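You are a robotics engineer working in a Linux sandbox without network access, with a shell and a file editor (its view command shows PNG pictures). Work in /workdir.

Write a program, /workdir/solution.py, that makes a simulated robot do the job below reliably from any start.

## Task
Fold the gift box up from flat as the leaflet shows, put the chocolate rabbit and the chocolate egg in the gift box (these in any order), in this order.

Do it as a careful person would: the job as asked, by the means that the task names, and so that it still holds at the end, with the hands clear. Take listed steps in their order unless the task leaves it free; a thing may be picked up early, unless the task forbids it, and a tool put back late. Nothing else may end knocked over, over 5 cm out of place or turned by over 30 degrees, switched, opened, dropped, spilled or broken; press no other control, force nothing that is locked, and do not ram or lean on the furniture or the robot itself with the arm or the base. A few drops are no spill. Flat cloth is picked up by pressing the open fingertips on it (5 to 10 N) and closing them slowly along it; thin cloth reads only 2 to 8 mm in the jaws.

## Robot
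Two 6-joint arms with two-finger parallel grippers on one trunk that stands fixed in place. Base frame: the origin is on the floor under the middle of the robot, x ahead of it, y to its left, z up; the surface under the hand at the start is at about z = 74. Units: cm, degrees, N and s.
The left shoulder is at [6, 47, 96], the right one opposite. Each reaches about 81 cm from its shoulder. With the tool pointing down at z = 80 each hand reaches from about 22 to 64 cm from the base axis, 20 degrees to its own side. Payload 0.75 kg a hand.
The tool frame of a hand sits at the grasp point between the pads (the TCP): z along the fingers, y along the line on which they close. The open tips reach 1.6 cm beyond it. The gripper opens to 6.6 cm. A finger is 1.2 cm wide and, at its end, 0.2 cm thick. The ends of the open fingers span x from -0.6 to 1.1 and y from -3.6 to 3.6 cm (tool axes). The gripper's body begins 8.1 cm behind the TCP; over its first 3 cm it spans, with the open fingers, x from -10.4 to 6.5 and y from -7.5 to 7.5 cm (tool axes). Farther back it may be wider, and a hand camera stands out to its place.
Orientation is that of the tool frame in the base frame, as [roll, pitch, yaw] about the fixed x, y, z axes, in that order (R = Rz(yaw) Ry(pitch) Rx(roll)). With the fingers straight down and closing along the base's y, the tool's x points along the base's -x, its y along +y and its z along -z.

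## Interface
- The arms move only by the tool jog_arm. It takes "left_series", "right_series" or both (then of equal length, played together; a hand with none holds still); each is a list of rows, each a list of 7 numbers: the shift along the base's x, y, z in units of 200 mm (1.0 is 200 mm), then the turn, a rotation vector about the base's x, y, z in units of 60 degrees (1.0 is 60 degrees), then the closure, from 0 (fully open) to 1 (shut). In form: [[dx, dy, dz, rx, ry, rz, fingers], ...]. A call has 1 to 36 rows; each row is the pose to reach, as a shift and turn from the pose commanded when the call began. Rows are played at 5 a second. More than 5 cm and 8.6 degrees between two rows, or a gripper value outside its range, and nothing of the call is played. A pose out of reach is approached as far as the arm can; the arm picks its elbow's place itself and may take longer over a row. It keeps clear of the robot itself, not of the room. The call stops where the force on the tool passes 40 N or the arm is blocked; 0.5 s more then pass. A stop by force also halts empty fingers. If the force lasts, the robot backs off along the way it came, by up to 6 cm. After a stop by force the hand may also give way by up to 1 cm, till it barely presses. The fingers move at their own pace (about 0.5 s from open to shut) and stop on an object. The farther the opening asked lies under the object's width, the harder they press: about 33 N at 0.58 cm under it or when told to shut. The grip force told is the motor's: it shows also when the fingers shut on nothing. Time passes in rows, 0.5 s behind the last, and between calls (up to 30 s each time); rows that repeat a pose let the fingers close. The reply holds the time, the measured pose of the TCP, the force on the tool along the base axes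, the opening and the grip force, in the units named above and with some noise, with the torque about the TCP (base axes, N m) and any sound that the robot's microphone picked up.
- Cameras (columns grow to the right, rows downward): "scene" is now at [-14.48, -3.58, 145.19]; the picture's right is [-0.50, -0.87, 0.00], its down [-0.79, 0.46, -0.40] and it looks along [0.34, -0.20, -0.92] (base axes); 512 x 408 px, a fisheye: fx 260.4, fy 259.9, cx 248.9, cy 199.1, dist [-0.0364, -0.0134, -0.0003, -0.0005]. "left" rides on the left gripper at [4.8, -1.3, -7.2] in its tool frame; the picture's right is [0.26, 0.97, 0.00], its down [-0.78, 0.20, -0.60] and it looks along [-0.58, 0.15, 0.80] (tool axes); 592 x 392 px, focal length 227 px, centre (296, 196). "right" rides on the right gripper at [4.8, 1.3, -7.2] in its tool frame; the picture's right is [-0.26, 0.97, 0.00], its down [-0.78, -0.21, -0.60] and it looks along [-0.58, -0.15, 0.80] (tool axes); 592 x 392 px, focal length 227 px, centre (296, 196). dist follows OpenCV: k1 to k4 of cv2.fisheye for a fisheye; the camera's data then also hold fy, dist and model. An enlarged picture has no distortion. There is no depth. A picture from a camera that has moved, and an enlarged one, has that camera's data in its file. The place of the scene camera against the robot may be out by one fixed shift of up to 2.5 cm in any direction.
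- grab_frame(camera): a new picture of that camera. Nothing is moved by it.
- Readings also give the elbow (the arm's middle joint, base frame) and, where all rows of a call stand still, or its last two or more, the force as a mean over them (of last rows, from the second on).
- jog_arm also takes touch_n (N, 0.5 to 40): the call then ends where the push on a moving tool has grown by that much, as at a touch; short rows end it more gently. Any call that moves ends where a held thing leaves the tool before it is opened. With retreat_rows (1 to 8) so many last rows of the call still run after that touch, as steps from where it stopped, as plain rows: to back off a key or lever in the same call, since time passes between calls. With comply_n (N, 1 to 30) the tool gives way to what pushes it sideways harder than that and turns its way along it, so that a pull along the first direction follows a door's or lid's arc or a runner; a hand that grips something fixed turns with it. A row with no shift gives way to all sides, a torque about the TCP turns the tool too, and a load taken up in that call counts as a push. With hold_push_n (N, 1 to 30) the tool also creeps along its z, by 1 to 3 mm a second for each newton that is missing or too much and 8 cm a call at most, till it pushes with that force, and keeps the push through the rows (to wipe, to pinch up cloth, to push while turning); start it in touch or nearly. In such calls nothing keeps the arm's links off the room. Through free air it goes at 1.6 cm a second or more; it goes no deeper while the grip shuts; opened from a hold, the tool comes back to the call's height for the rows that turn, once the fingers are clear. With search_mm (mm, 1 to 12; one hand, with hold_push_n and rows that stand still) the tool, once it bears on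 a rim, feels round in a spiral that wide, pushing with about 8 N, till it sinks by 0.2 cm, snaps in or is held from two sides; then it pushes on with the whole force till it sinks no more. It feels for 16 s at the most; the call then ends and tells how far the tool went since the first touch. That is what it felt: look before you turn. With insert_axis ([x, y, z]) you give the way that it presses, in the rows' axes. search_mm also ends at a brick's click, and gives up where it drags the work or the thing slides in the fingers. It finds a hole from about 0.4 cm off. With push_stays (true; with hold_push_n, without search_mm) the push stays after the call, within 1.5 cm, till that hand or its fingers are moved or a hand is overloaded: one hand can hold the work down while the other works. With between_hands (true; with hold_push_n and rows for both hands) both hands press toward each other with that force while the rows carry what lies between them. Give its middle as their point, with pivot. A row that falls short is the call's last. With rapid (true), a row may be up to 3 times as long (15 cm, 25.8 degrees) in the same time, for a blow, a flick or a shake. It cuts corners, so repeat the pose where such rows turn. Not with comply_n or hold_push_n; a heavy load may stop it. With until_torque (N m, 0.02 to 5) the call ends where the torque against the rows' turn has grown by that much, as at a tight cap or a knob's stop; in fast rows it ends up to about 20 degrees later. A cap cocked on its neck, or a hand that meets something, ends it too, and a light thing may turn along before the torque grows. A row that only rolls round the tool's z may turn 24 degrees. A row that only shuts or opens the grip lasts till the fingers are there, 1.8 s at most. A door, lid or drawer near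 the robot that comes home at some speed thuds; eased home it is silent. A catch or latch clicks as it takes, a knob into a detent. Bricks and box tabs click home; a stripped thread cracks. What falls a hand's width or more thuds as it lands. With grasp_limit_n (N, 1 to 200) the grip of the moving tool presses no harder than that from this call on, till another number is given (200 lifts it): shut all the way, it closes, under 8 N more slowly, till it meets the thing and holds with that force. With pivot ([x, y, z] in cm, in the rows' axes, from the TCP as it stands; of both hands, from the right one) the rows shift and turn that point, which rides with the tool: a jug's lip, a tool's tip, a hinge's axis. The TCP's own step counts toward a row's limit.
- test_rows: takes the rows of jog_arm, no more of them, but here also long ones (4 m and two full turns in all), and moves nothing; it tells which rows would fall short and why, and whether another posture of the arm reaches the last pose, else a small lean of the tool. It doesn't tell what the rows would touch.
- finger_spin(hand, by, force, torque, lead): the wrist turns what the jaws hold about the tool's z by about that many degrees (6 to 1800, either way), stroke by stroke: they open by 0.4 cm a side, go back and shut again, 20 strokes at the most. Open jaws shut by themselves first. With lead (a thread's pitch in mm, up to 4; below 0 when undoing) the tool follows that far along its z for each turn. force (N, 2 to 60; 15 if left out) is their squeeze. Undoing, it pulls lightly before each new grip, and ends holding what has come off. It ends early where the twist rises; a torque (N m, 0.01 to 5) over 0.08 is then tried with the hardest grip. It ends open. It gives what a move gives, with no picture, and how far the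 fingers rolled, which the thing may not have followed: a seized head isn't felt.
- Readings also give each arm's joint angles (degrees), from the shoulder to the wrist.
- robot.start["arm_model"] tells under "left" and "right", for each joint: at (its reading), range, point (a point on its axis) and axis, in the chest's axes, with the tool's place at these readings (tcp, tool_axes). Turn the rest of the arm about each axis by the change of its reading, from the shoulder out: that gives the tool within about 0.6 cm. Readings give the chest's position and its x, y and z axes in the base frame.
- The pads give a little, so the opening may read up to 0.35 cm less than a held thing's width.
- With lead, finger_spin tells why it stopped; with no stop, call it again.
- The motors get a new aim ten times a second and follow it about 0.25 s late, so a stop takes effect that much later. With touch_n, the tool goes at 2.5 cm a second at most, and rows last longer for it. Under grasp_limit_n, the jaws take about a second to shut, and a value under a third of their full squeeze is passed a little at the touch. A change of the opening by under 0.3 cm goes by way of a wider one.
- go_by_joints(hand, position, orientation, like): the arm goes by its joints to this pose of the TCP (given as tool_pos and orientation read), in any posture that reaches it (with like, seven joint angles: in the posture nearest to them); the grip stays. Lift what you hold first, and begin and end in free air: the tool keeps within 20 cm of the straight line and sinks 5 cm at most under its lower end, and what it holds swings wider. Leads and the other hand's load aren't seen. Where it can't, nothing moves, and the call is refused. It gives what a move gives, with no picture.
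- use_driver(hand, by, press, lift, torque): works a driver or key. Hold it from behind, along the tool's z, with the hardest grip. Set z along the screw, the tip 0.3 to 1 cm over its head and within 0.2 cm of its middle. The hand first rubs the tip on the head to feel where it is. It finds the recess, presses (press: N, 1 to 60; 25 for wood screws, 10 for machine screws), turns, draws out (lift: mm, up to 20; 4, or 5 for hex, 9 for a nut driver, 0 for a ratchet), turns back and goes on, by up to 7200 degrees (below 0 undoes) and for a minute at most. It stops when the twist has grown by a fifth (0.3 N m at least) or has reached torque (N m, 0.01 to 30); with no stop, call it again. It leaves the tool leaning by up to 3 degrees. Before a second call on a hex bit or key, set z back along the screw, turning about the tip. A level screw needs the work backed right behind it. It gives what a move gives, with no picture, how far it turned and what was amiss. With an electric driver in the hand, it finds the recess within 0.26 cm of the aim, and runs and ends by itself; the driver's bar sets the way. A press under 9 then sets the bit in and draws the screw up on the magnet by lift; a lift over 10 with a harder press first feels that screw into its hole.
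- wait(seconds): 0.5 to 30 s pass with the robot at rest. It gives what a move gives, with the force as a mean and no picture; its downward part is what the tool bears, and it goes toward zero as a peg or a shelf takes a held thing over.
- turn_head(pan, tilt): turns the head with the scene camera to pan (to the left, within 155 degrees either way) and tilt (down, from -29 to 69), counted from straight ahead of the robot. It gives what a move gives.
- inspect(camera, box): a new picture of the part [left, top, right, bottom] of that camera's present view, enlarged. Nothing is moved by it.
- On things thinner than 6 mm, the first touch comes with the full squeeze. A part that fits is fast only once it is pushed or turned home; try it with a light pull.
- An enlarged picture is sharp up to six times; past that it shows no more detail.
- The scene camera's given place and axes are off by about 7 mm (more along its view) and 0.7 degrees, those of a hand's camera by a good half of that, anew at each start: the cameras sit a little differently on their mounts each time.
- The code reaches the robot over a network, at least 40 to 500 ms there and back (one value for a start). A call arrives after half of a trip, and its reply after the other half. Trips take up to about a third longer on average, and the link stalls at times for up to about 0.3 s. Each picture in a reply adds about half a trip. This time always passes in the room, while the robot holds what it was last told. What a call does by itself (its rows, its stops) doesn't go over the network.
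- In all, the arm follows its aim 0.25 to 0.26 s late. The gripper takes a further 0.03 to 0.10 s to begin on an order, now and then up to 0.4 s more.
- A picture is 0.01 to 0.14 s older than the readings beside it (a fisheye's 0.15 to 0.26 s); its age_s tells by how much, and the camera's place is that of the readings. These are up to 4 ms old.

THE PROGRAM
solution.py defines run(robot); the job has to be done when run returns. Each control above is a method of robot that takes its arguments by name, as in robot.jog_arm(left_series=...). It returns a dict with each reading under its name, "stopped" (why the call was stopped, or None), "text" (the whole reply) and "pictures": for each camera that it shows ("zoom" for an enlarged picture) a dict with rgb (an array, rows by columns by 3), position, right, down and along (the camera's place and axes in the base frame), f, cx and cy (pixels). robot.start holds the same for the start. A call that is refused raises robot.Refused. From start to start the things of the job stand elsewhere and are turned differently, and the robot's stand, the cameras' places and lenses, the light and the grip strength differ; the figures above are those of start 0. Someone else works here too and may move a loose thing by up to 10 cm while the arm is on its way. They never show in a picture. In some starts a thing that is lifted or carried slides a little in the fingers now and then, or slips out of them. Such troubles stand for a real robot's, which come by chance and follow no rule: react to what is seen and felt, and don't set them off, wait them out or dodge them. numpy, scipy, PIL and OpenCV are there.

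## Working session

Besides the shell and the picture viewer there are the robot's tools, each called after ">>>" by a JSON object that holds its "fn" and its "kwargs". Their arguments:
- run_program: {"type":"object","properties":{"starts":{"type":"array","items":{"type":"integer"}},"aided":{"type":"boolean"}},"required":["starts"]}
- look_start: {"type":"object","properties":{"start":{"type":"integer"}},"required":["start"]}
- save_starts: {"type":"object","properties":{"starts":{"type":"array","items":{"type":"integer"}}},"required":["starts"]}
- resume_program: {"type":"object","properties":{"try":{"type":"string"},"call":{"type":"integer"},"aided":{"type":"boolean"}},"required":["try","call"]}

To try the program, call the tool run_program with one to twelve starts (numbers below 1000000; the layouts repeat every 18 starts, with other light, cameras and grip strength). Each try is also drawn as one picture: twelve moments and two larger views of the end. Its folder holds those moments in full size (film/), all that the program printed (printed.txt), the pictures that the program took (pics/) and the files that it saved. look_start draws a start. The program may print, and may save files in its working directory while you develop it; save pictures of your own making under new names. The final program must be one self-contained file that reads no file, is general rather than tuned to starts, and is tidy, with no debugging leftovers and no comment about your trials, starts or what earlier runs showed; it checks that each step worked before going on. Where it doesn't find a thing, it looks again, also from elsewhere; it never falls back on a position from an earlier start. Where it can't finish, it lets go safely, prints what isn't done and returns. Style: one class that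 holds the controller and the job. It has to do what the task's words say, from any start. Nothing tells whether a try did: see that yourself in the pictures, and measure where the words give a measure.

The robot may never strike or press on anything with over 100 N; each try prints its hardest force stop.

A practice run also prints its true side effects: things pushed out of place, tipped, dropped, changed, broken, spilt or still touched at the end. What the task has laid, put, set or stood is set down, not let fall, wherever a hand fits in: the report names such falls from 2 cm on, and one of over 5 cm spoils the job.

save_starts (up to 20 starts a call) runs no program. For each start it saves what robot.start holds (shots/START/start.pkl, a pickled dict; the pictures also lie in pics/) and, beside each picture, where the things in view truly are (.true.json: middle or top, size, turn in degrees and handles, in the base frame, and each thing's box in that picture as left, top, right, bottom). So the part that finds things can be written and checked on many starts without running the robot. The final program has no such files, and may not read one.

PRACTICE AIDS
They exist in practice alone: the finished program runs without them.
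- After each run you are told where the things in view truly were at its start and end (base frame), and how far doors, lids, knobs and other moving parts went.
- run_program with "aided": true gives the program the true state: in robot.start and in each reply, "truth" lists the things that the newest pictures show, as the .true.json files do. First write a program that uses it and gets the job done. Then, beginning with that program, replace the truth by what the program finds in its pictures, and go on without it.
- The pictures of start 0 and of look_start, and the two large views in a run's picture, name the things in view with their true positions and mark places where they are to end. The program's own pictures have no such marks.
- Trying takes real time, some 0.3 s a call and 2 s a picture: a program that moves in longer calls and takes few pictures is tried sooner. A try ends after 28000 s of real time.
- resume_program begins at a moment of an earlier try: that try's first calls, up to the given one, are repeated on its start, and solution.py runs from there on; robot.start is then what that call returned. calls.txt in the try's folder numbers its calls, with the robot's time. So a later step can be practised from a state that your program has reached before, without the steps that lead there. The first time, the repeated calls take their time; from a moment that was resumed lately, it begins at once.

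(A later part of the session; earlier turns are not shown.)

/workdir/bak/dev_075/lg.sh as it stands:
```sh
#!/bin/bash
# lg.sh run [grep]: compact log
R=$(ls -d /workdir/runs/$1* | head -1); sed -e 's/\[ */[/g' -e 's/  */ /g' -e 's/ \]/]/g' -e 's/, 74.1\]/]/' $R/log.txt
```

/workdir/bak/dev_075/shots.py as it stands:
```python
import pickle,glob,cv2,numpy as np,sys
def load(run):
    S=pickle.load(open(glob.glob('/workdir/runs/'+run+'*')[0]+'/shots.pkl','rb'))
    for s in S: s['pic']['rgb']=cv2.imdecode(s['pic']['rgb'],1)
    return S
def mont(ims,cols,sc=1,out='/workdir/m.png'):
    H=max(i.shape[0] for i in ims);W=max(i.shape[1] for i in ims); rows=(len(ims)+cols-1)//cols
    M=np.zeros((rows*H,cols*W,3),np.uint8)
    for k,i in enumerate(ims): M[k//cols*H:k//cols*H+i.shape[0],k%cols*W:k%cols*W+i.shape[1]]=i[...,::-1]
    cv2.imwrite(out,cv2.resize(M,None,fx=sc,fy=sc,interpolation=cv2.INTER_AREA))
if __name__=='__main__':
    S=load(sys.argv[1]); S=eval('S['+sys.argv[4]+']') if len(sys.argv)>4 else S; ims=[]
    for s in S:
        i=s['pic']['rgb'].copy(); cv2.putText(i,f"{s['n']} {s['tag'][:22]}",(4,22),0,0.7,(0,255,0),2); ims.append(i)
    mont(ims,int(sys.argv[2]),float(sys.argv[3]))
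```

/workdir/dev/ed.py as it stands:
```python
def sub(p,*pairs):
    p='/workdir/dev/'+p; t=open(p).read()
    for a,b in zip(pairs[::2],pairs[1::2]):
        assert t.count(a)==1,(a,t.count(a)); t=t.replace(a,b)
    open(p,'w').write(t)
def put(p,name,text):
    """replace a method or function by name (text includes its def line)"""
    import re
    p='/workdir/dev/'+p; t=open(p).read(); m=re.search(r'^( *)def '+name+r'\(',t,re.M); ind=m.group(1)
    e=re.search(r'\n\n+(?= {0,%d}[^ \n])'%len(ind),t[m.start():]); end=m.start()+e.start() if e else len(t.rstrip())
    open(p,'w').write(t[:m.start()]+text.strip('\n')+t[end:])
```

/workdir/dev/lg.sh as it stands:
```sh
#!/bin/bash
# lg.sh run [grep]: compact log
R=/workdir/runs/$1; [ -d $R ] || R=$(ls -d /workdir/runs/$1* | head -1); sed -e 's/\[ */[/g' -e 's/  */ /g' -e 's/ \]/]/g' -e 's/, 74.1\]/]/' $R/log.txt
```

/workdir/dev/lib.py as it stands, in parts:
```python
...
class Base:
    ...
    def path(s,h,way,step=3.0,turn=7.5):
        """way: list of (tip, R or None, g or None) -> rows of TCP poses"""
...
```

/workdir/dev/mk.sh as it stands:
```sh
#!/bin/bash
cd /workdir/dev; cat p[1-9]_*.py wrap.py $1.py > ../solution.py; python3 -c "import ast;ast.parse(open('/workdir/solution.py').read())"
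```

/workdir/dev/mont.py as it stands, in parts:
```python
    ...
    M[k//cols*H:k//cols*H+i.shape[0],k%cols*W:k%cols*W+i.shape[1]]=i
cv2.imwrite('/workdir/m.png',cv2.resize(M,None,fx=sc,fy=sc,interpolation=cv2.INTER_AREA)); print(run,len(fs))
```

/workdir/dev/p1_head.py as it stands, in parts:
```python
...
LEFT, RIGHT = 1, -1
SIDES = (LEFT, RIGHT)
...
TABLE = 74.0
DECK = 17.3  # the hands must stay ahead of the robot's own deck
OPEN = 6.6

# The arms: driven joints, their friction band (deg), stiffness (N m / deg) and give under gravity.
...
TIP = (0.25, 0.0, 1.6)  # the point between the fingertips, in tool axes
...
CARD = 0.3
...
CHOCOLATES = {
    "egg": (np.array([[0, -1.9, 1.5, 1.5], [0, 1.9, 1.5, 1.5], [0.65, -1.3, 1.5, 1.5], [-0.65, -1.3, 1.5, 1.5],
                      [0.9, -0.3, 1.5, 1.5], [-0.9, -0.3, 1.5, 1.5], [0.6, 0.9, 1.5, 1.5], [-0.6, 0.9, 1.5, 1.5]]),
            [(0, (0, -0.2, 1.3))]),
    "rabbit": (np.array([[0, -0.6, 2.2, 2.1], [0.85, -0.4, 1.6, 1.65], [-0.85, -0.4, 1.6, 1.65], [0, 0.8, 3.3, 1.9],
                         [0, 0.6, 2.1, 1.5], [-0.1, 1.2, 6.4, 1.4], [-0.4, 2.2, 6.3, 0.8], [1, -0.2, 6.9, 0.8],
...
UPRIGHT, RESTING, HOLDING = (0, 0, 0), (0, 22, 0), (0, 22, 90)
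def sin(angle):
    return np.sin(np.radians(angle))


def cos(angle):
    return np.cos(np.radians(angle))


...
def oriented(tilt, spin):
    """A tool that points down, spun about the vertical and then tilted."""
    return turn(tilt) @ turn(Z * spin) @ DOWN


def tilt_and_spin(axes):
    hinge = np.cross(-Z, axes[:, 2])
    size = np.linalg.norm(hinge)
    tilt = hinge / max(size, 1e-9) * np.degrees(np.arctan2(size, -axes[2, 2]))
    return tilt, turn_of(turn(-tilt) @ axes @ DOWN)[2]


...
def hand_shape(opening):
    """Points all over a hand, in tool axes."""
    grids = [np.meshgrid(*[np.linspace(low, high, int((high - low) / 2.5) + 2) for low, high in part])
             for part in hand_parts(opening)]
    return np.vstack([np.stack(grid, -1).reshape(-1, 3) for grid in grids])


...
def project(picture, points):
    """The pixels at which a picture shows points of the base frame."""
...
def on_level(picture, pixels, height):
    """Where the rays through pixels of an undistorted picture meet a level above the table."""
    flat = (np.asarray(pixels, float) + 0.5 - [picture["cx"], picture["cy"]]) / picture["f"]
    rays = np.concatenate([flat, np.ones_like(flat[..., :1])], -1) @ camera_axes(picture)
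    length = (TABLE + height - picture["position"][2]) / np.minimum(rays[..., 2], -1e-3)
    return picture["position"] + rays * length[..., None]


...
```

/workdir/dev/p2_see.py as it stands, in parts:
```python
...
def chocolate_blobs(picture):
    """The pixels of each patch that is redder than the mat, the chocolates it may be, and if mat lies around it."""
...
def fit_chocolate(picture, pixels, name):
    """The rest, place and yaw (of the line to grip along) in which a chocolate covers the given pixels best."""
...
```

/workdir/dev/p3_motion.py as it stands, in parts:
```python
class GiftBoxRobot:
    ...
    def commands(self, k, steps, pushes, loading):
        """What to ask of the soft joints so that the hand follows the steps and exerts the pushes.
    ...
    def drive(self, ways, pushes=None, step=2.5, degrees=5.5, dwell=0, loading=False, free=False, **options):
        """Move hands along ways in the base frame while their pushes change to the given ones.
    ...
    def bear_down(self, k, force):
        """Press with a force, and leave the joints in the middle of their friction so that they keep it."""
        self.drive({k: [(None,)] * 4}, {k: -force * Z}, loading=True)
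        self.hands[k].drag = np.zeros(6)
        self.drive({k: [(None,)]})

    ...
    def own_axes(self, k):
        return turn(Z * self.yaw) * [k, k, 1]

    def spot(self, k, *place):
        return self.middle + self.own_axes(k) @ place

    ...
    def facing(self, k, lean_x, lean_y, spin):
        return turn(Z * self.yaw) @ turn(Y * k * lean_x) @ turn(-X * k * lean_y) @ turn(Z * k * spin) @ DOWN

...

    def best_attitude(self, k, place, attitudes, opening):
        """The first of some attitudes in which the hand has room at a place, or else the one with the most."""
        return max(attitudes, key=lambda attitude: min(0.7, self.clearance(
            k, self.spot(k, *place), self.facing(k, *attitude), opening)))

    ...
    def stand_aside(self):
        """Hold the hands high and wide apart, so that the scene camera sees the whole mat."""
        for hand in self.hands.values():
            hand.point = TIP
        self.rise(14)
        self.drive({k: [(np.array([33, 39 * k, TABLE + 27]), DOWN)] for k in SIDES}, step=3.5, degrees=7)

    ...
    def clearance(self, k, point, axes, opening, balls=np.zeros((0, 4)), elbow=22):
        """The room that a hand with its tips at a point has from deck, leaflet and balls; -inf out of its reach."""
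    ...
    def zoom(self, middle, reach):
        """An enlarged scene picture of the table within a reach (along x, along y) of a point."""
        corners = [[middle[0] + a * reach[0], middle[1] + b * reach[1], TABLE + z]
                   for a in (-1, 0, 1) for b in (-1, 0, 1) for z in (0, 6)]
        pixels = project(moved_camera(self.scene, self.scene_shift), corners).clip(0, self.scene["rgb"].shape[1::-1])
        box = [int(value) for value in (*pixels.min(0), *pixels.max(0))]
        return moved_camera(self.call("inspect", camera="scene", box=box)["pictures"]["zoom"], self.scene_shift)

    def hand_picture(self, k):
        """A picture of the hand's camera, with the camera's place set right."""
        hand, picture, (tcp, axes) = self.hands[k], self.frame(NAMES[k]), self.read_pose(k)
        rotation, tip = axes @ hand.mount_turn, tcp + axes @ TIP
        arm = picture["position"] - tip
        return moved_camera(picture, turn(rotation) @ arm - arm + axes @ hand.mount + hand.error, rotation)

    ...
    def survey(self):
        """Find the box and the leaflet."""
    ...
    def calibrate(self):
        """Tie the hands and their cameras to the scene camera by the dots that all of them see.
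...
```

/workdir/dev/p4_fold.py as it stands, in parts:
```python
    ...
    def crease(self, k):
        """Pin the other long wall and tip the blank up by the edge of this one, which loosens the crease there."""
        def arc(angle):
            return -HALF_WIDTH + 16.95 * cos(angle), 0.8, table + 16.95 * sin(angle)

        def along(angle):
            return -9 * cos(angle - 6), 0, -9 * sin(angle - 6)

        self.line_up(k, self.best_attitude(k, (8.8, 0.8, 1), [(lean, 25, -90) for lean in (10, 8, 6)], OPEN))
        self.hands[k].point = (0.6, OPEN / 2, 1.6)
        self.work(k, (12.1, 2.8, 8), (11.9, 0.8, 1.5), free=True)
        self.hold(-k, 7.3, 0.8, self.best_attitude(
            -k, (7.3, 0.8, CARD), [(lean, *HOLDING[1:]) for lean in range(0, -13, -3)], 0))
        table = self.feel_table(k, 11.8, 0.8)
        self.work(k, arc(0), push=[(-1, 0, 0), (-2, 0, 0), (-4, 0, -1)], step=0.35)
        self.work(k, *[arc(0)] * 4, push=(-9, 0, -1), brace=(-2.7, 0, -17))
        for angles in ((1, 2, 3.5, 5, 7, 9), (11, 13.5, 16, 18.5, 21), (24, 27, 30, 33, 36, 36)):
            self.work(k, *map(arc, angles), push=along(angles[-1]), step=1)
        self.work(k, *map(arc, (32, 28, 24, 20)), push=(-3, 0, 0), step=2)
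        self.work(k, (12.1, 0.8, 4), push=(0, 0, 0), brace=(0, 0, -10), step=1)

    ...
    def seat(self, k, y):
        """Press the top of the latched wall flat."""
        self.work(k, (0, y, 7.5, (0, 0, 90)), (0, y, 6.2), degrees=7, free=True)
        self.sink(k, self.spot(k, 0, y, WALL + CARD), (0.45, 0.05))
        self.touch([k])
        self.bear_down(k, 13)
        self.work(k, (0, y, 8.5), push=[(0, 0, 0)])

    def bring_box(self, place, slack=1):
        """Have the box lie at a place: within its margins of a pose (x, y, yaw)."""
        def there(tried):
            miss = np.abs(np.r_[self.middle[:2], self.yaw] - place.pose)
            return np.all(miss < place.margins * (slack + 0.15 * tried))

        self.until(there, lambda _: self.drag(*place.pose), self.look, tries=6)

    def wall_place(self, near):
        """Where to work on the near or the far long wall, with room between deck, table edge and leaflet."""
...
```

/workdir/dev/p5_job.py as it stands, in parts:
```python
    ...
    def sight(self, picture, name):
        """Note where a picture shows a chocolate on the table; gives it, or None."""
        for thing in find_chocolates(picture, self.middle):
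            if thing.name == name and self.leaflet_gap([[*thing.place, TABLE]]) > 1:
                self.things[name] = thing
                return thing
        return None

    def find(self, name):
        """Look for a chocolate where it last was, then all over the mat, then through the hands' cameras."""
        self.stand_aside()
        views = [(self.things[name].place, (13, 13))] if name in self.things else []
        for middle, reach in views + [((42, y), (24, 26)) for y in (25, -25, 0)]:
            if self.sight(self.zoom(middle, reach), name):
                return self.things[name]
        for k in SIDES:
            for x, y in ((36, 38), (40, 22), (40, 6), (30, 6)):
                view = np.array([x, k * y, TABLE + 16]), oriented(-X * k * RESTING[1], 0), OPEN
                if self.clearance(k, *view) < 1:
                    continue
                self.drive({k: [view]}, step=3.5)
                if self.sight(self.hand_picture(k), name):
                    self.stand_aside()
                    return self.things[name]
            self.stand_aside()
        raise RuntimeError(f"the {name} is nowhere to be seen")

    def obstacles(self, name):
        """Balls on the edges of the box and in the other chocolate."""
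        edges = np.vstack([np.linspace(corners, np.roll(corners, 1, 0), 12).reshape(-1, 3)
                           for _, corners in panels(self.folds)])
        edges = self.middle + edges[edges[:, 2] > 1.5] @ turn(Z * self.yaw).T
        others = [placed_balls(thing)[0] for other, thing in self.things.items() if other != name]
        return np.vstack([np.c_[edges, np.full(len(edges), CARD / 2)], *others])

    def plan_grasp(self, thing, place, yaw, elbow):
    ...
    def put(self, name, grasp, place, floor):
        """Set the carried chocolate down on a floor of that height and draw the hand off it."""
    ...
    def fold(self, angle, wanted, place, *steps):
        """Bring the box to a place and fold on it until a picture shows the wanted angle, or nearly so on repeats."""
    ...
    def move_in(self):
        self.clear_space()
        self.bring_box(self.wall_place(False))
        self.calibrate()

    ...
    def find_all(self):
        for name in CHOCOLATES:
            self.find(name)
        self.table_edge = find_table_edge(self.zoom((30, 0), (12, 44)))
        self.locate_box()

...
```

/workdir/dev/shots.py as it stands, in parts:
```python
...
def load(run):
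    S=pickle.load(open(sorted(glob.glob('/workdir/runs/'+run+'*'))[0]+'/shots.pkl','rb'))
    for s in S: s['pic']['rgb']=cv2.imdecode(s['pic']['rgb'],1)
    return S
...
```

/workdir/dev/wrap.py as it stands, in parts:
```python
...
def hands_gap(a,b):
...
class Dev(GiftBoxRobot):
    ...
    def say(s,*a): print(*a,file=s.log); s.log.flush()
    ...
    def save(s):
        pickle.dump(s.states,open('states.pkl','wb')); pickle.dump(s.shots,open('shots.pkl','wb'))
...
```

```bash
cd /workdir; dev/lg.sh 106_start174 | awk '/== crease/{c++} c==1' | cut -c1-200 | head -20; grep -h 'out of reach' runs/106_start174/log.txt; cat dev/shots.py dev/mont.py; python3 - <<'E'
import pickle,cv2,numpy as np
S=pickle.load(open('/workdir/runs/106_start174/shots.pkl','rb'))
print([(s['n'],s['kind']) for s in S if s['n']<73])
ims=[]
for s in S:
    if s['n'] in (35,37,39,51,53,55,57,68,72):
        im=cv2.imdecode(s['pic']['rgb'],1)[:,:,::-1]; h,w=im.shape[:2]; f=min(420/w,320/h); im=cv2.resize(im,None,fx=f,fy=f); c=np.zeros((320,420,3),np.uint8); c[:im.shape[0],:im.shape[1]]=im; cv2.putText(c,str(s['n']),(5,15),0,0.5,(0,255,0)); ims.append(c)
ims+=[np.zeros_like(ims[0])]*(9-len(ims))
cv2.imwrite('/workdir/m.png',np.vstack([np.hstack(ims[i:i+3]) for i in (0,3,6)]))
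E
```

```text
== crease[1] #161
#162 l[0.1 14.8 11.] e[0.1 -0.2 -0.] F9 w6.6 r[-0. 11. 11.] e[-0. -0. 0.] F16 w0.0
#163 glance [0. 0.] err [-0.1 -0.2] 
#164 l[12. 0.7 1.7] e[0.1 -0.1 0.2] F15 w6.6
#165 r[7.3 0.8 1.6] e[0. -0. 0.1] F6 w0.0
#166 r[7.4 0.9 0.5] e[0.1 0.1 0.1] F17 w0.0
#167 r[7.3 0.8 0.5] e[0. -0. 0.] F10 w0.0
 right hand out of reach, approached as far as the arm can: row 4 (row 4: the arm would meet the robot's body; short by 0.5 cm and 1.0 degrees)
#168 r[7.3 0.8 0.5] e[0. 0. 0.] F23 w0.0
ERR crease a hand fell short of its pose
== back_off[] #168
#169 l[12. 0.6 1.6] e[0. 0. -0.] F4 w6.6
#170 l[12. 0.7 9.9] e[-0.1 0. -0.1] F5 w6.6
#171 r[7.3 0.5 0.8] e[-0.1 -0.2 0.3] F14 w1.5 box=[32.8, 4.0]96,0
#172 r[7.2 0.5 10.5] e[-0.1 -0.2 0.5] F6 w1.5
#173 l[11.9 0.7 9.7] e[-0.2 0.1 -0.3] F11 w6.6
#174 l[12. 0.7 9.8] e[-0. 0. -0.2] F7 w6.6
#175 r[7.3 0.6 10.2] e[-0.1 -0.1 0.2] F6 w3.0
#176 r[7.2 0.6 10.2] e[-0.2 -0.1 0.2] F6 w3.0
#177 l[6.6 21. 14.4] e[0.1 0. 0.4] F14 w6.6 r[-2.3 20.8 14.] e[0. -0. 0.] F10 w3.0
    right hand out of reach, approached as far as the arm can: row 4 (row 4: the arm would meet the robot's body; short by 0.5 cm and 1.0 degrees)
import pickle,glob,cv2,numpy as np,sys
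def load(run):
    S=pickle.load(open(sorted(glob.glob('/workdir/runs/'+run+'*'))[0]+'/shots.pkl','rb'))
    for s in S: s['pic']['rgb']=cv2.imdecode(s['pic']['rgb'],1)
    return S
def mont(ims,cols,sc=1,out='/workdir/m.png'):
    H=max(i.shape[0] for i in ims);W=max(i.shape[1] for i in ims); rows=(len(ims)+cols-1)//cols
    M=np.zeros((rows*H,cols*W,3),np.uint8)
    for k,i in enumerate(ims): M[k//cols*H:k//cols*H+i.shape[0],k%cols*W:k%cols*W+i.shape[1]]=i[...,::-1]
    cv2.imwrite(out,cv2.resize(M,None,fx=sc,fy=sc,interpolation=cv2.INTER_AREA))
if __name__=='__main__':
    S=load(sys.argv[1]); S=eval('S['+sys.argv[4]+']') if len(sys.argv)>4 else S; ims=[]
    for s in S:
        i=s['pic']['rgb'].copy(); cv2.putText(i,f"{s['n']} {s['tag'][:22]}",(4,22),0,0.7,(0,255,0),2); ims.append(i)
    mont(ims,int(sys.argv[2]),float(sys.argv[3]))
import sys,glob,cv2,numpy as np,os
# usage: mont.py run cols scale [first last]
run=sorted(glob.glob('/workdir/runs/*'))[-1] if sys.argv[1]=='-' else glob.glob('/workdir/runs/'+sys.argv[1]+'*')[0]
cols=int(sys.argv[2]); sc=float(sys.argv[3])
fs=[f for f in sorted(glob.glob(run+'/pics/*.png')) if not os.path.basename(f).startswith('000')]
if len(sys.argv)>4:
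    sel=sys.argv[4]
    fs=[fs[int(i)] for i in sel.split(',')] if ',' in sel else eval('fs['+sel+']')
ims=[cv2.imread(f) for f in fs]
H=max(i.shape[0] for i in ims);W=max(i.shape[1] for i in ims)
rows=(len(ims)+cols-1)//cols
M=np.zeros((rows*H,cols*W,3),np.uint8)
for k,(f,i) in enumerate(zip(fs,ims)):
    i=i.copy(); cv2.putText(i,os.path.basename(f)[:-4],(4,22),0,0.8,(0,255,0),2)
    M[k//cols*H:k//cols*H+i.shape[0],k%cols*W:k%cols*W+i.shape[1]]=i
cv2.imwrite('/workdir/m.png',cv2.resize(M,None,fx=sc,fy=sc,interpolation=cv2.INTER_AREA)); print(run,len(fs))
[(5, 'zoom'), (6, 'zoom'), (7, 'zoom'), (8, 'zoom'), (18, 'zoom'), (27, 'zoom'), (29, 'zoom'), (30, 'zoom'), (32, 'zoom'), (33, 'zoom'), (34, 'zoom'), (35, 'zoom'), (37, 'zoom'), (38, 'zoom'), (39, 'zoom'), (40, 'zoom'), (42, 'left'), (44, 'left'), (46, 'left'), (48, 'left'), (51, 'right'), (53, 'right'), (55, 'right'), (57, 'right'), (68, 'zoom'), (70, 'zoom'), (72, 'right')]
```

View /workdir/m.png

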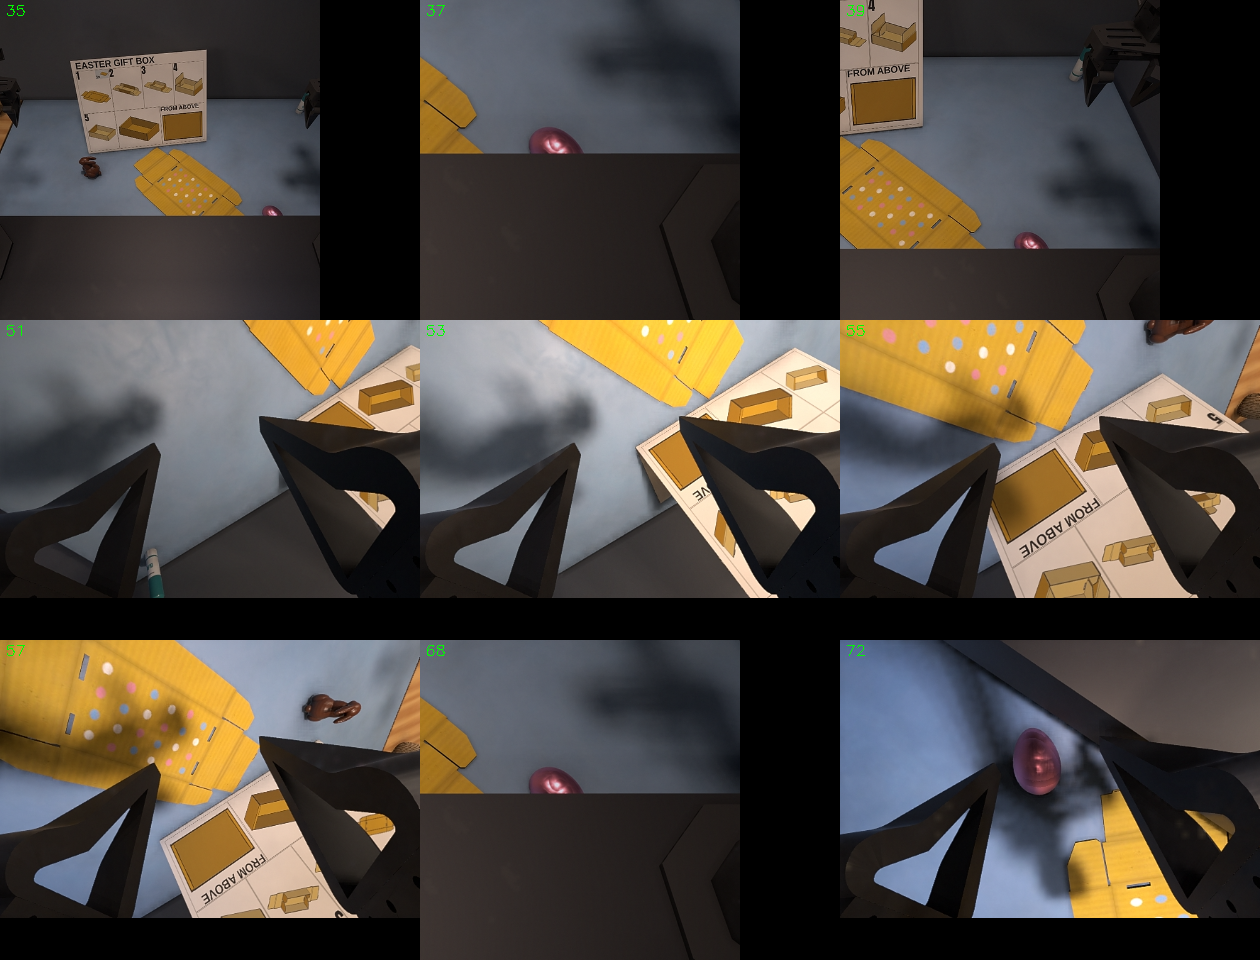

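```bash
cd /workdir; cat > /tmp/d1.py <<'E'
import sys; sys.path.insert(0,'/workdir/dev')
exec(''.join(open('/workdir/dev/'+f).read() for f in ['p1_head.py','p2_see.py']))
from shots import load
np.set_printoptions(precision=2,suppress=True)
for run in sys.argv[1:]:
  for s in load(run):
    if s['kind']=='zoom' and 27<s['n']<71:
        p=s['pic']
        for pixels,names,on_mat in chocolate_blobs(p):
            seen=on_level(p,pixels,2)[:,:2]
            if np.linalg.norm(seen.mean(0)-(22,-33))<6:
                sm,lg=np.sqrt(np.linalg.eigvalsh(np.cov(seen.T)))
                print(run,s['n'],names,on_mat,len(pixels),'%.2f %.2f'%(sm,lg),[(n,round(fit_chocolate(p,pixels,n).misfit,2)) for n in names])
E
python3 /tmp/d1.py 106_start174 105_start156 | head -50
```

```text
106_start174 30 ('rabbit', 'egg') True 2711 1.48 2.16 [('rabbit', np.float64(0.32)), ('egg', np.float64(0.31))]
106_start174 30 ('egg', 'rabbit') True 1220 0.95 1.46 [('egg', np.float64(0.35)), ('rabbit', np.float64(0.49))]
106_start174 33 ('egg', 'rabbit') True 694 1.35 1.67 [('egg', np.float64(0.16)), ('rabbit', np.float64(0.32))]
106_start174 33 ('egg', 'rabbit') True 455 0.98 1.45 [('egg', np.float64(0.33)), ('rabbit', np.float64(0.47))]
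106_start174 34 ('egg', 'rabbit') True 1079 0.72 1.20 [('egg', np.float64(0.58)), ('rabbit', np.float64(0.6))]
106_start174 34 ('egg', 'rabbit') True 882 0.68 1.04 [('egg', np.float64(0.58)), ('rabbit', np.float64(0.61))]
106_start174 35 ('egg', 'rabbit') True 729 1.27 1.80 [('egg', np.float64(0.16)), ('rabbit', np.float64(0.37))]
106_start174 35 ('egg', 'rabbit') True 455 0.96 1.44 [('egg', np.float64(0.34)), ('rabbit', np.float64(0.48))]
106_start174 37 ('rabbit', 'egg') False 6619 1.66 1.99 [('rabbit', np.float64(0.34)), ('egg', np.float64(0.28))]
106_start174 37 ('egg', 'rabbit') True 2984 0.92 1.47 [('egg', np.float64(0.37)), ('rabbit', np.float64(0.49))]
106_start174 39 ('rabbit', 'egg') False 2821 1.75 2.65 [('rabbit', np.float64(0.44)), ('egg', np.float64(0.45))]
106_start174 39 ('egg', 'rabbit') True 1209 0.94 1.46 [('egg', np.float64(0.35)), ('rabbit', np.float64(0.48))]
106_start174 68 ('egg', 'rabbit') True 5391 1.56 1.73 [('egg', np.float64(0.21)), ('rabbit', np.float64(0.34))]
106_start174 68 ('egg', 'rabbit') True 2994 0.93 1.47 [('egg', np.float64(0.37)), ('rabbit', np.float64(0.49))]
106_start174 70 ('egg', 'rabbit') True 5545 1.53 1.65 [('egg', np.float64(0.21)), ('rabbit', np.float64(0.28))]
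106_start174 70 ('egg', 'rabbit') True 2999 0.93 1.48 [('egg', np.float64(0.37)), ('rabbit', np.float64(0.49))]
105_start156 30 ('egg', 'rabbit') True 1705 1.26 1.50 [('egg', np.float64(0.17)), ('rabbit', np.float64(0.34))]
105_start156 30 ('egg', 'rabbit') True 1217 0.93 1.47 [('egg', np.float64(0.36)), ('rabbit', np.float64(0.49))]
105_start156 33 ('egg', 'rabbit') True 551 1.15 1.49 [('egg', np.float64(0.2)), ('rabbit', np.float64(0.38))]
105_start156 33 ('egg', 'rabbit') True 432 0.94 1.45 [('egg', np.float64(0.35)), ('rabbit', np.float64(0.49))]
105_start156 34 ('egg', 'rabbit') True 1107 0.76 1.17 [('egg', np.float64(0.57)), ('rabbit', np.float64(0.6))]
105_start156 34 ('egg', 'rabbit') True 953 0.72 1.05 [('egg', np.float64(0.58)), ('rabbit', np.float64(0.6))]
105_start156 35 ('egg', 'rabbit') True 571 1.13 1.52 [('egg', np.float64(0.2)), ('rabbit', np.float64(0.39))]
105_start156 35 ('egg', 'rabbit') True 455 0.95 1.43 [('egg', np.float64(0.35)), ('rabbit', np.float64(0.48))]
105_start156 37 ('egg', 'rabbit') True 3839 1.21 1.48 [('egg', np.float64(0.23)), ('rabbit', np.float64(0.37))]
105_start156 37 ('egg', 'rabbit') True 2945 0.92 1.47 [('egg', np.float64(0.37)), ('rabbit', np.float64(0.5))]
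```

```bash
cd /workdir; cat > /tmp/d2.py <<'E'
import sys; sys.path.insert(0,'/workdir/dev')
exec(''.join(open('/workdir/dev/'+f).read() for f in ['p1_head.py','p2_see.py','p3_motion.py','p4_fold.py','p5_job.py','wrap.py']))
import os; os.chdir('/tmp')
np.set_printoptions(precision=2,suppress=True)
for run in ('106_start174','105_start156','105_start130','106_start160'):
    L=open(f'/workdir/runs/{run}/log.txt').read(); n=int(re.search(r'== crease\[1\] #(\d+)',L).group(1))
    class R: start={}
    s=Dev(R,resume=(run,n+5)); print(run,s.middle,s.yaw,s.wall_place(False),s.wall_place(True))
    k=-1; h=s.hands[k]; h.point=TIP
    print(' used',tilt_and_spin(h.axes))
    for lean in range(0,-16,-3):
        ax=s.facing(k,lean,22,90); p=s.spot(k,7.3,0.8,CARD); c=s.clearance(k,p,ax,0)
        o=[]
        for push in ((0,0,-17),(-2.7,0,-17)):
            (t,a,_),=s.commands(k,[(p-ax@TIP,ax,0)],[s.own_axes(k)@push],True)
            o.append((t+hand_shape(0)@a.T)[:,0].min()-DECK)
        print('  ',lean,round(c,2),np.array(o), 'gap %.1f'%hands_gap((p-ax@TIP,ax,0),(lambda a:(s.spot(1,-6.15+16.95*cos(36),0.8,16.95*sin(36))-a@(0.6,3.3,1.6),a,6.6))(s.facing(1,8,25,-90))))
E
python3 /tmp/d2.py
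```

```text
106_start174 [32.15  3.5  74.  ] 5.669797143408708 namespace(pose=(np.float64(31.675), 4.0, np.float64(8.0)), margins=array([0.68, 2.5 , 4.  ])) namespace(pose=(np.float64(36.15), 4.0, np.float64(8.0)), margins=array([0.85, 2.5 , 4.  ]))
 used (array([21.62,  5.01, -0.  ]), np.float64(-84.91347200955126))
   0 0.25 [-0.36  0.25] gap 2.1
   -3 0.72 [0.13 0.75] gap 2.2
   -6 1.21 [0.64 1.28] gap 2.4
   -9 1.72 [1.18 1.84] gap 2.5
   -12 2.24 [1.74 2.39] gap 2.3
   -15 2.76 [2.32 2.96] gap 1.7
105_start156 [31.95  3.46 74.  ] 4.208226185768017 namespace(pose=(np.float64(31.675), 4.0, np.float64(7.0)), margins=array([0.68, 2.5 , 4.  ])) namespace(pose=(np.float64(36.025), 4.0, np.float64(7.0)), margins=array([0.73, 2.5 , 4.  ]))
 used (array([21.56,  7.3 , -0.  ]), np.float64(-86.95908227012018))
   0 -0.03 [-0.69 -0.09] gap 2.1
   -3 0.44 [-0.21  0.4 ] gap 2.2
   -6 0.94 [0.3  0.94] gap 2.4
   -9 1.45 [0.83 1.49] gap 2.5
   -12 1.92 [1.39 2.05] gap 2.3
   -15 2.37 [1.97 2.61] gap 1.7
105_start130 [31.64  3.03 74.  ] 0.15172494605882358 namespace(pose=(np.float64(31.925), 4.0, np.float64(-2.0)), margins=array([0.93, 2.5 , 4.  ])) namespace(pose=(np.float64(35.8), 4.0, np.float64(-2.0)), margins=array([0.5, 2.5, 4. ]))
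 used (array([22.12, 11.46, -0.  ]), np.float64(-92.18907716436166))
   0 -0.62 [-1.24 -0.68] gap 2.1
   -3 -0.23 [-0.84 -0.27] gap 2.2
   -6 0.16 [-0.42  0.16] gap 2.4
   -9 0.57 [0.03 0.63] gap 2.5
   -12 1.0 [0.49 1.12] gap 2.3
   -15 1.44 [0.99 1.6 ] gap 1.7
106_start160 [34.11  3.9  74.  ] 4.199115607005381 namespace(pose=(np.float64(34.15), 4.0, np.float64(8.0)), margins=array([1.15, 2.5 , 4.  ])) namespace(pose=(np.float64(36.9), 4.0, np.float64(8.0)), margins=array([1.1, 2.5, 4. ]))
 used (array([21.94,  1.61, -0.  ]), np.float64(-85.80088439299466))
   0 2.21 [1.66 2.28] gap 2.1
   -3 2.68 [2.16 2.79] gap 2.2
   -6 3.17 [2.68 3.33] gap 2.4
   -9 3.68 [3.19 3.82] gap 2.5
   -12 4.16 [3.66 4.29] gap 2.3
   -15 4.6 [4.16 4.77] gap 1.7
```

```bash
cd /workdir; cat > /tmp/d3.py <<'E'
exec(open('/tmp/g1.py').read())
s.leaflet=(np.array([48,0,74]),0)
cam={1:([4.8,-1.3,-7.2],[0.26,0.97,0],[-0.78,0.2,-0.6],[-0.58,0.15,0.8]),-1:([4.8,1.3,-7.2],[-0.26,0.97,0],[-0.78,-0.21,-0.6],[-0.58,-0.15,0.8])}
xs,ys=np.arange(20,66,2.),np.arange(-52,53,2.)
G=np.stack(np.meshgrid(xs,ys,[75.5],indexing='ij'),-1)[:,:,0]
def cover(k,p,ax):
    tcp=p-ax@TIP; c=cam[k]; pic=dict(position=tcp+ax@c[0],right=ax@c[1],down=ax@c[2],along=ax@c[3],f=227,cx=296,cy=196)
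    ok=True
    for d in ([3,0,0],[-3,0,0],[0,3,0],[0,-3,0]):
        u,v=np.moveaxis(project(pic,G+d),-1,0); u=u if k<0 else 592-u
        free=(v<130)|((u<150)&(v<190))|((u<340)&(v<170))|((u>225)&(u<345)&(v<390))
        ok=ok&(u>0)&(u<592)&(v>0)&free
    r=G-pic['position']; return ok&(np.hypot(r[...,0],r[...,1])<-1.5*r[...,2])
for name,att,posts,z in (('hold',lambda k:oriented(-X*k*22,90*k),[(x,y) for x in (30,) for y in (6,22,38)],18),
                       ('in',lambda k:oriented(-X*k*8,-90*k),[(x,y) for x in (30,) for y in (6,22,38)],18),
                       ('hold2',lambda k:oriented(-X*k*15,90*k),[(x,y) for x in (31,) for y in (3,14,25,36)],22)):
    C=0
    for k in SIDES:
        for x,y in posts:
            p=np.array([x,k*y,74+z]); c=s.clearance(k,p,att(k),OPEN); print(k,x,y,round(c,1),end='; ')
            if c>1: C=C+cover(k,p,att(k))
    print(name)
    for x,row in list(zip(xs,C))[::2]: print('%2d'%x,''.join(str(v) if v else '.' for v in row))
E
python3 /tmp/d3.py
```

```text
1 30 6 5.1; 1 30 22 5.1; 1 30 38 5.1; -1 30 6 5.1; -1 30 22 5.1; -1 30 38 5.1; hold
20 22221112333322212222111122222211122222122333331112222
24 22222223333333222222221222222212222222233333332222222
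28 11111112222221122222211122222111222221112222211111111
32 ........11111...11111...22222...11111...11111........
36 .........111.....111.....222.....111.....111.........
40 .........111.....111.....222.....111.....111.........
44 ........111.....111.....11211.....111.....111........
48 ........11......11......11111.....111.....111........
52 .......111.....111.....111.111.....111.....111.......
56 .....................................................
60 .....................................................
64 .....................................................
1 30 6 5.1; 1 30 22 5.1; 1 30 38 5.1; -1 30 6 5.1; -1 30 22 5.1; -1 30 38 5.1; in
20 ........111.....111.....11211.....111.....111........
24 ........111.....111.....11211.....111.....111........
28 .......11111...11111...1122211...11111...11111.......
32 .......111111123333333444444444333333321111111.......
36 ......11111111333333335444444453333333311111111......
40 ......1111111.2333333233444443323333332.1111111......
44 .....111111..111223111112242211111322111..111111.....
48 ....111111..111111..111111.11111...11111...11111.....
52 ....111111..111111..111111.111111..111111..111111....
56 ......11111...11111...111121111...11111...11111......
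60 .......111.....111.....1111111....1111....1111.......
64 .........1.......1.......1.11......11......11........
1 31 3 6.1; 1 31 14 6.1; 1 31 25 6.1; 1 31 36 6.1; -1 31 3 6.1; -1 31 14 6.1; -1 31 25 6.1; -1 31 36 6.1; hold2
20 33334334443334432233212233233321233223444334443343333
24 33334444444444333333223332223332233333344444444443333
28 22222333333444333332222332223322223333344433333222222
32 ......11111221111221112322222311112211112111111......
36 .........1111.1111..1111122211111..1111.1111.........
40 ........1111..1111.1111.12221.1111.1111..1111........
44 ........1111.1111..1111.12221.1111..1111.1111........
48 .......1111..1111.1111..12221..111..1111..111........
52 .......111..1111..111..111211..1111..111..1111.......
56 ......1111..111..1111..1111111..111..1111..111.......
60 ...........1..........1..............................
64 .....................................................
```

```bash
cd /workdir; cat >> /tmp/d3.py <<'E'
print(oriented(-X*22,90)@cam[1][3], oriented(-X*22,90)@cam[1][1], G.shape, G[0,0],G[0,-1],G[-1,0])
C=cover(1,np.array([30,6,92.]),oriented(-X*22,90))
for x,row in list(zip(xs,C))[::2]: print('%2d'%x,''.join('#' if v else '.' for v in row))
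E
python3 /tmp/d3.py | tail -13
```

```text
[-0.1  0.2 -1. ] [-1.  -0.2  0.1] (23, 53, 3) [ 20.  -52.   75.5] [20.  52.  75.5] [ 64.  -52.   75.5]
20 .......................#######...#############.......
24 .......................#######################.......
28 ........................#############................
32 ........................#####........................
36 .........................###.........................
40 .........................###.........................
44 ..........................###........................
48 ..........................###........................
52 ...........................###.......................
56 .....................................................
60 .....................................................
64 .....................................................
```

```bash
cd /workdir/dev; cat > /tmp/e.py <<'E'
import sys; sys.path.insert(0,'/workdir/dev')
from ed import *
put('p5_job.py','find','''
    def find(self, name):
        """Look for a chocolate where it last was, then all over the mat, then through the hands' cameras."""
        self.stand_aside()
        seen, views = None, [(self.things[name].place, (13, 13))] if name in self.things else []
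        for middle, reach in views + [((42, y), (24, 26)) for y in (25, -25, 0)]:
            seen = seen or self.sight(self.zoom(middle, reach), name)
        if not seen or seen.place[0] < DECK_SHADOW:
            seen = self.search(name) or seen
        if not seen:
            raise RuntimeError(f"the {name} is nowhere to be seen")
        return seen

    def search(self, name):
        """Look for a chocolate through the hands' cameras, beginning near where it last was."""
        last = self.things[name].place if name in self.things else np.zeros(2)
        posts = [(np.array([x, k * y]), k, spin) for x, spin in ((30, 90), (39, 0)) for k in SIDES for y in (6, 22, 38)]
        for place, k, spin in sorted(posts, key=lambda post: np.linalg.norm(post[0] - last)):
            view = np.r_[place, TABLE + 18], oriented(-X * k * RESTING[1], k * spin), OPEN
            if self.clearance(k, *view) > 1:
                self.drive({k: [view]}, step=3.5, degrees=7, free=True)
                seen = self.sight(self.hand_picture(k), name)
                self.stand_aside()
                if seen:
                    return seen
        return None
''')
sub('p1_head.py','''OPEN = 6.6
''','''DECK_SHADOW = 26  # nearer than this, the deck hides a chocolate or a part of it from the scene camera
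OPEN = 6.6
''')
put('p3_motion.py','best_attitude','''
    def best_attitude(self, k, place, attitudes, opening, room=0.7):
        """The first of some attitudes in which the hand has room at a place, or else the one with the most."""
        return max(attitudes, key=lambda attitude: min(room, self.clearance(
            k, self.spot(k, *place), self.facing(k, *attitude), opening)))
''')
sub('p4_fold.py','for lean in range(0, -13, -3)], 0))','for lean in range(0, -13, -3)], 0, room=1.3))',
'self.bear_down(k, 13)','self.bear_down(k, 11)')
E
python3 /tmp/e.py; cat > e26.py <<'E'
def run(robot):
    s=Dev(robot)
    try:
        s.survey(); s.calibrate(); s.find_all()
        for name in CHOCOLATES:
            keep=s.things.pop(name); s.say('== blind search',name); t=s.search(name); s.things.setdefault(name,keep)
        s.move_in()
        far, near = s.wall_place(False), s.wall_place(True)
        s.fold(lambda: s.folds["wall", RIGHT], 8, far, lambda: s.crease(LEFT), s.look, lambda: s.bring_box(near))
    finally: s.save()
E
./mk.sh e26
```

```text
(no output)
```

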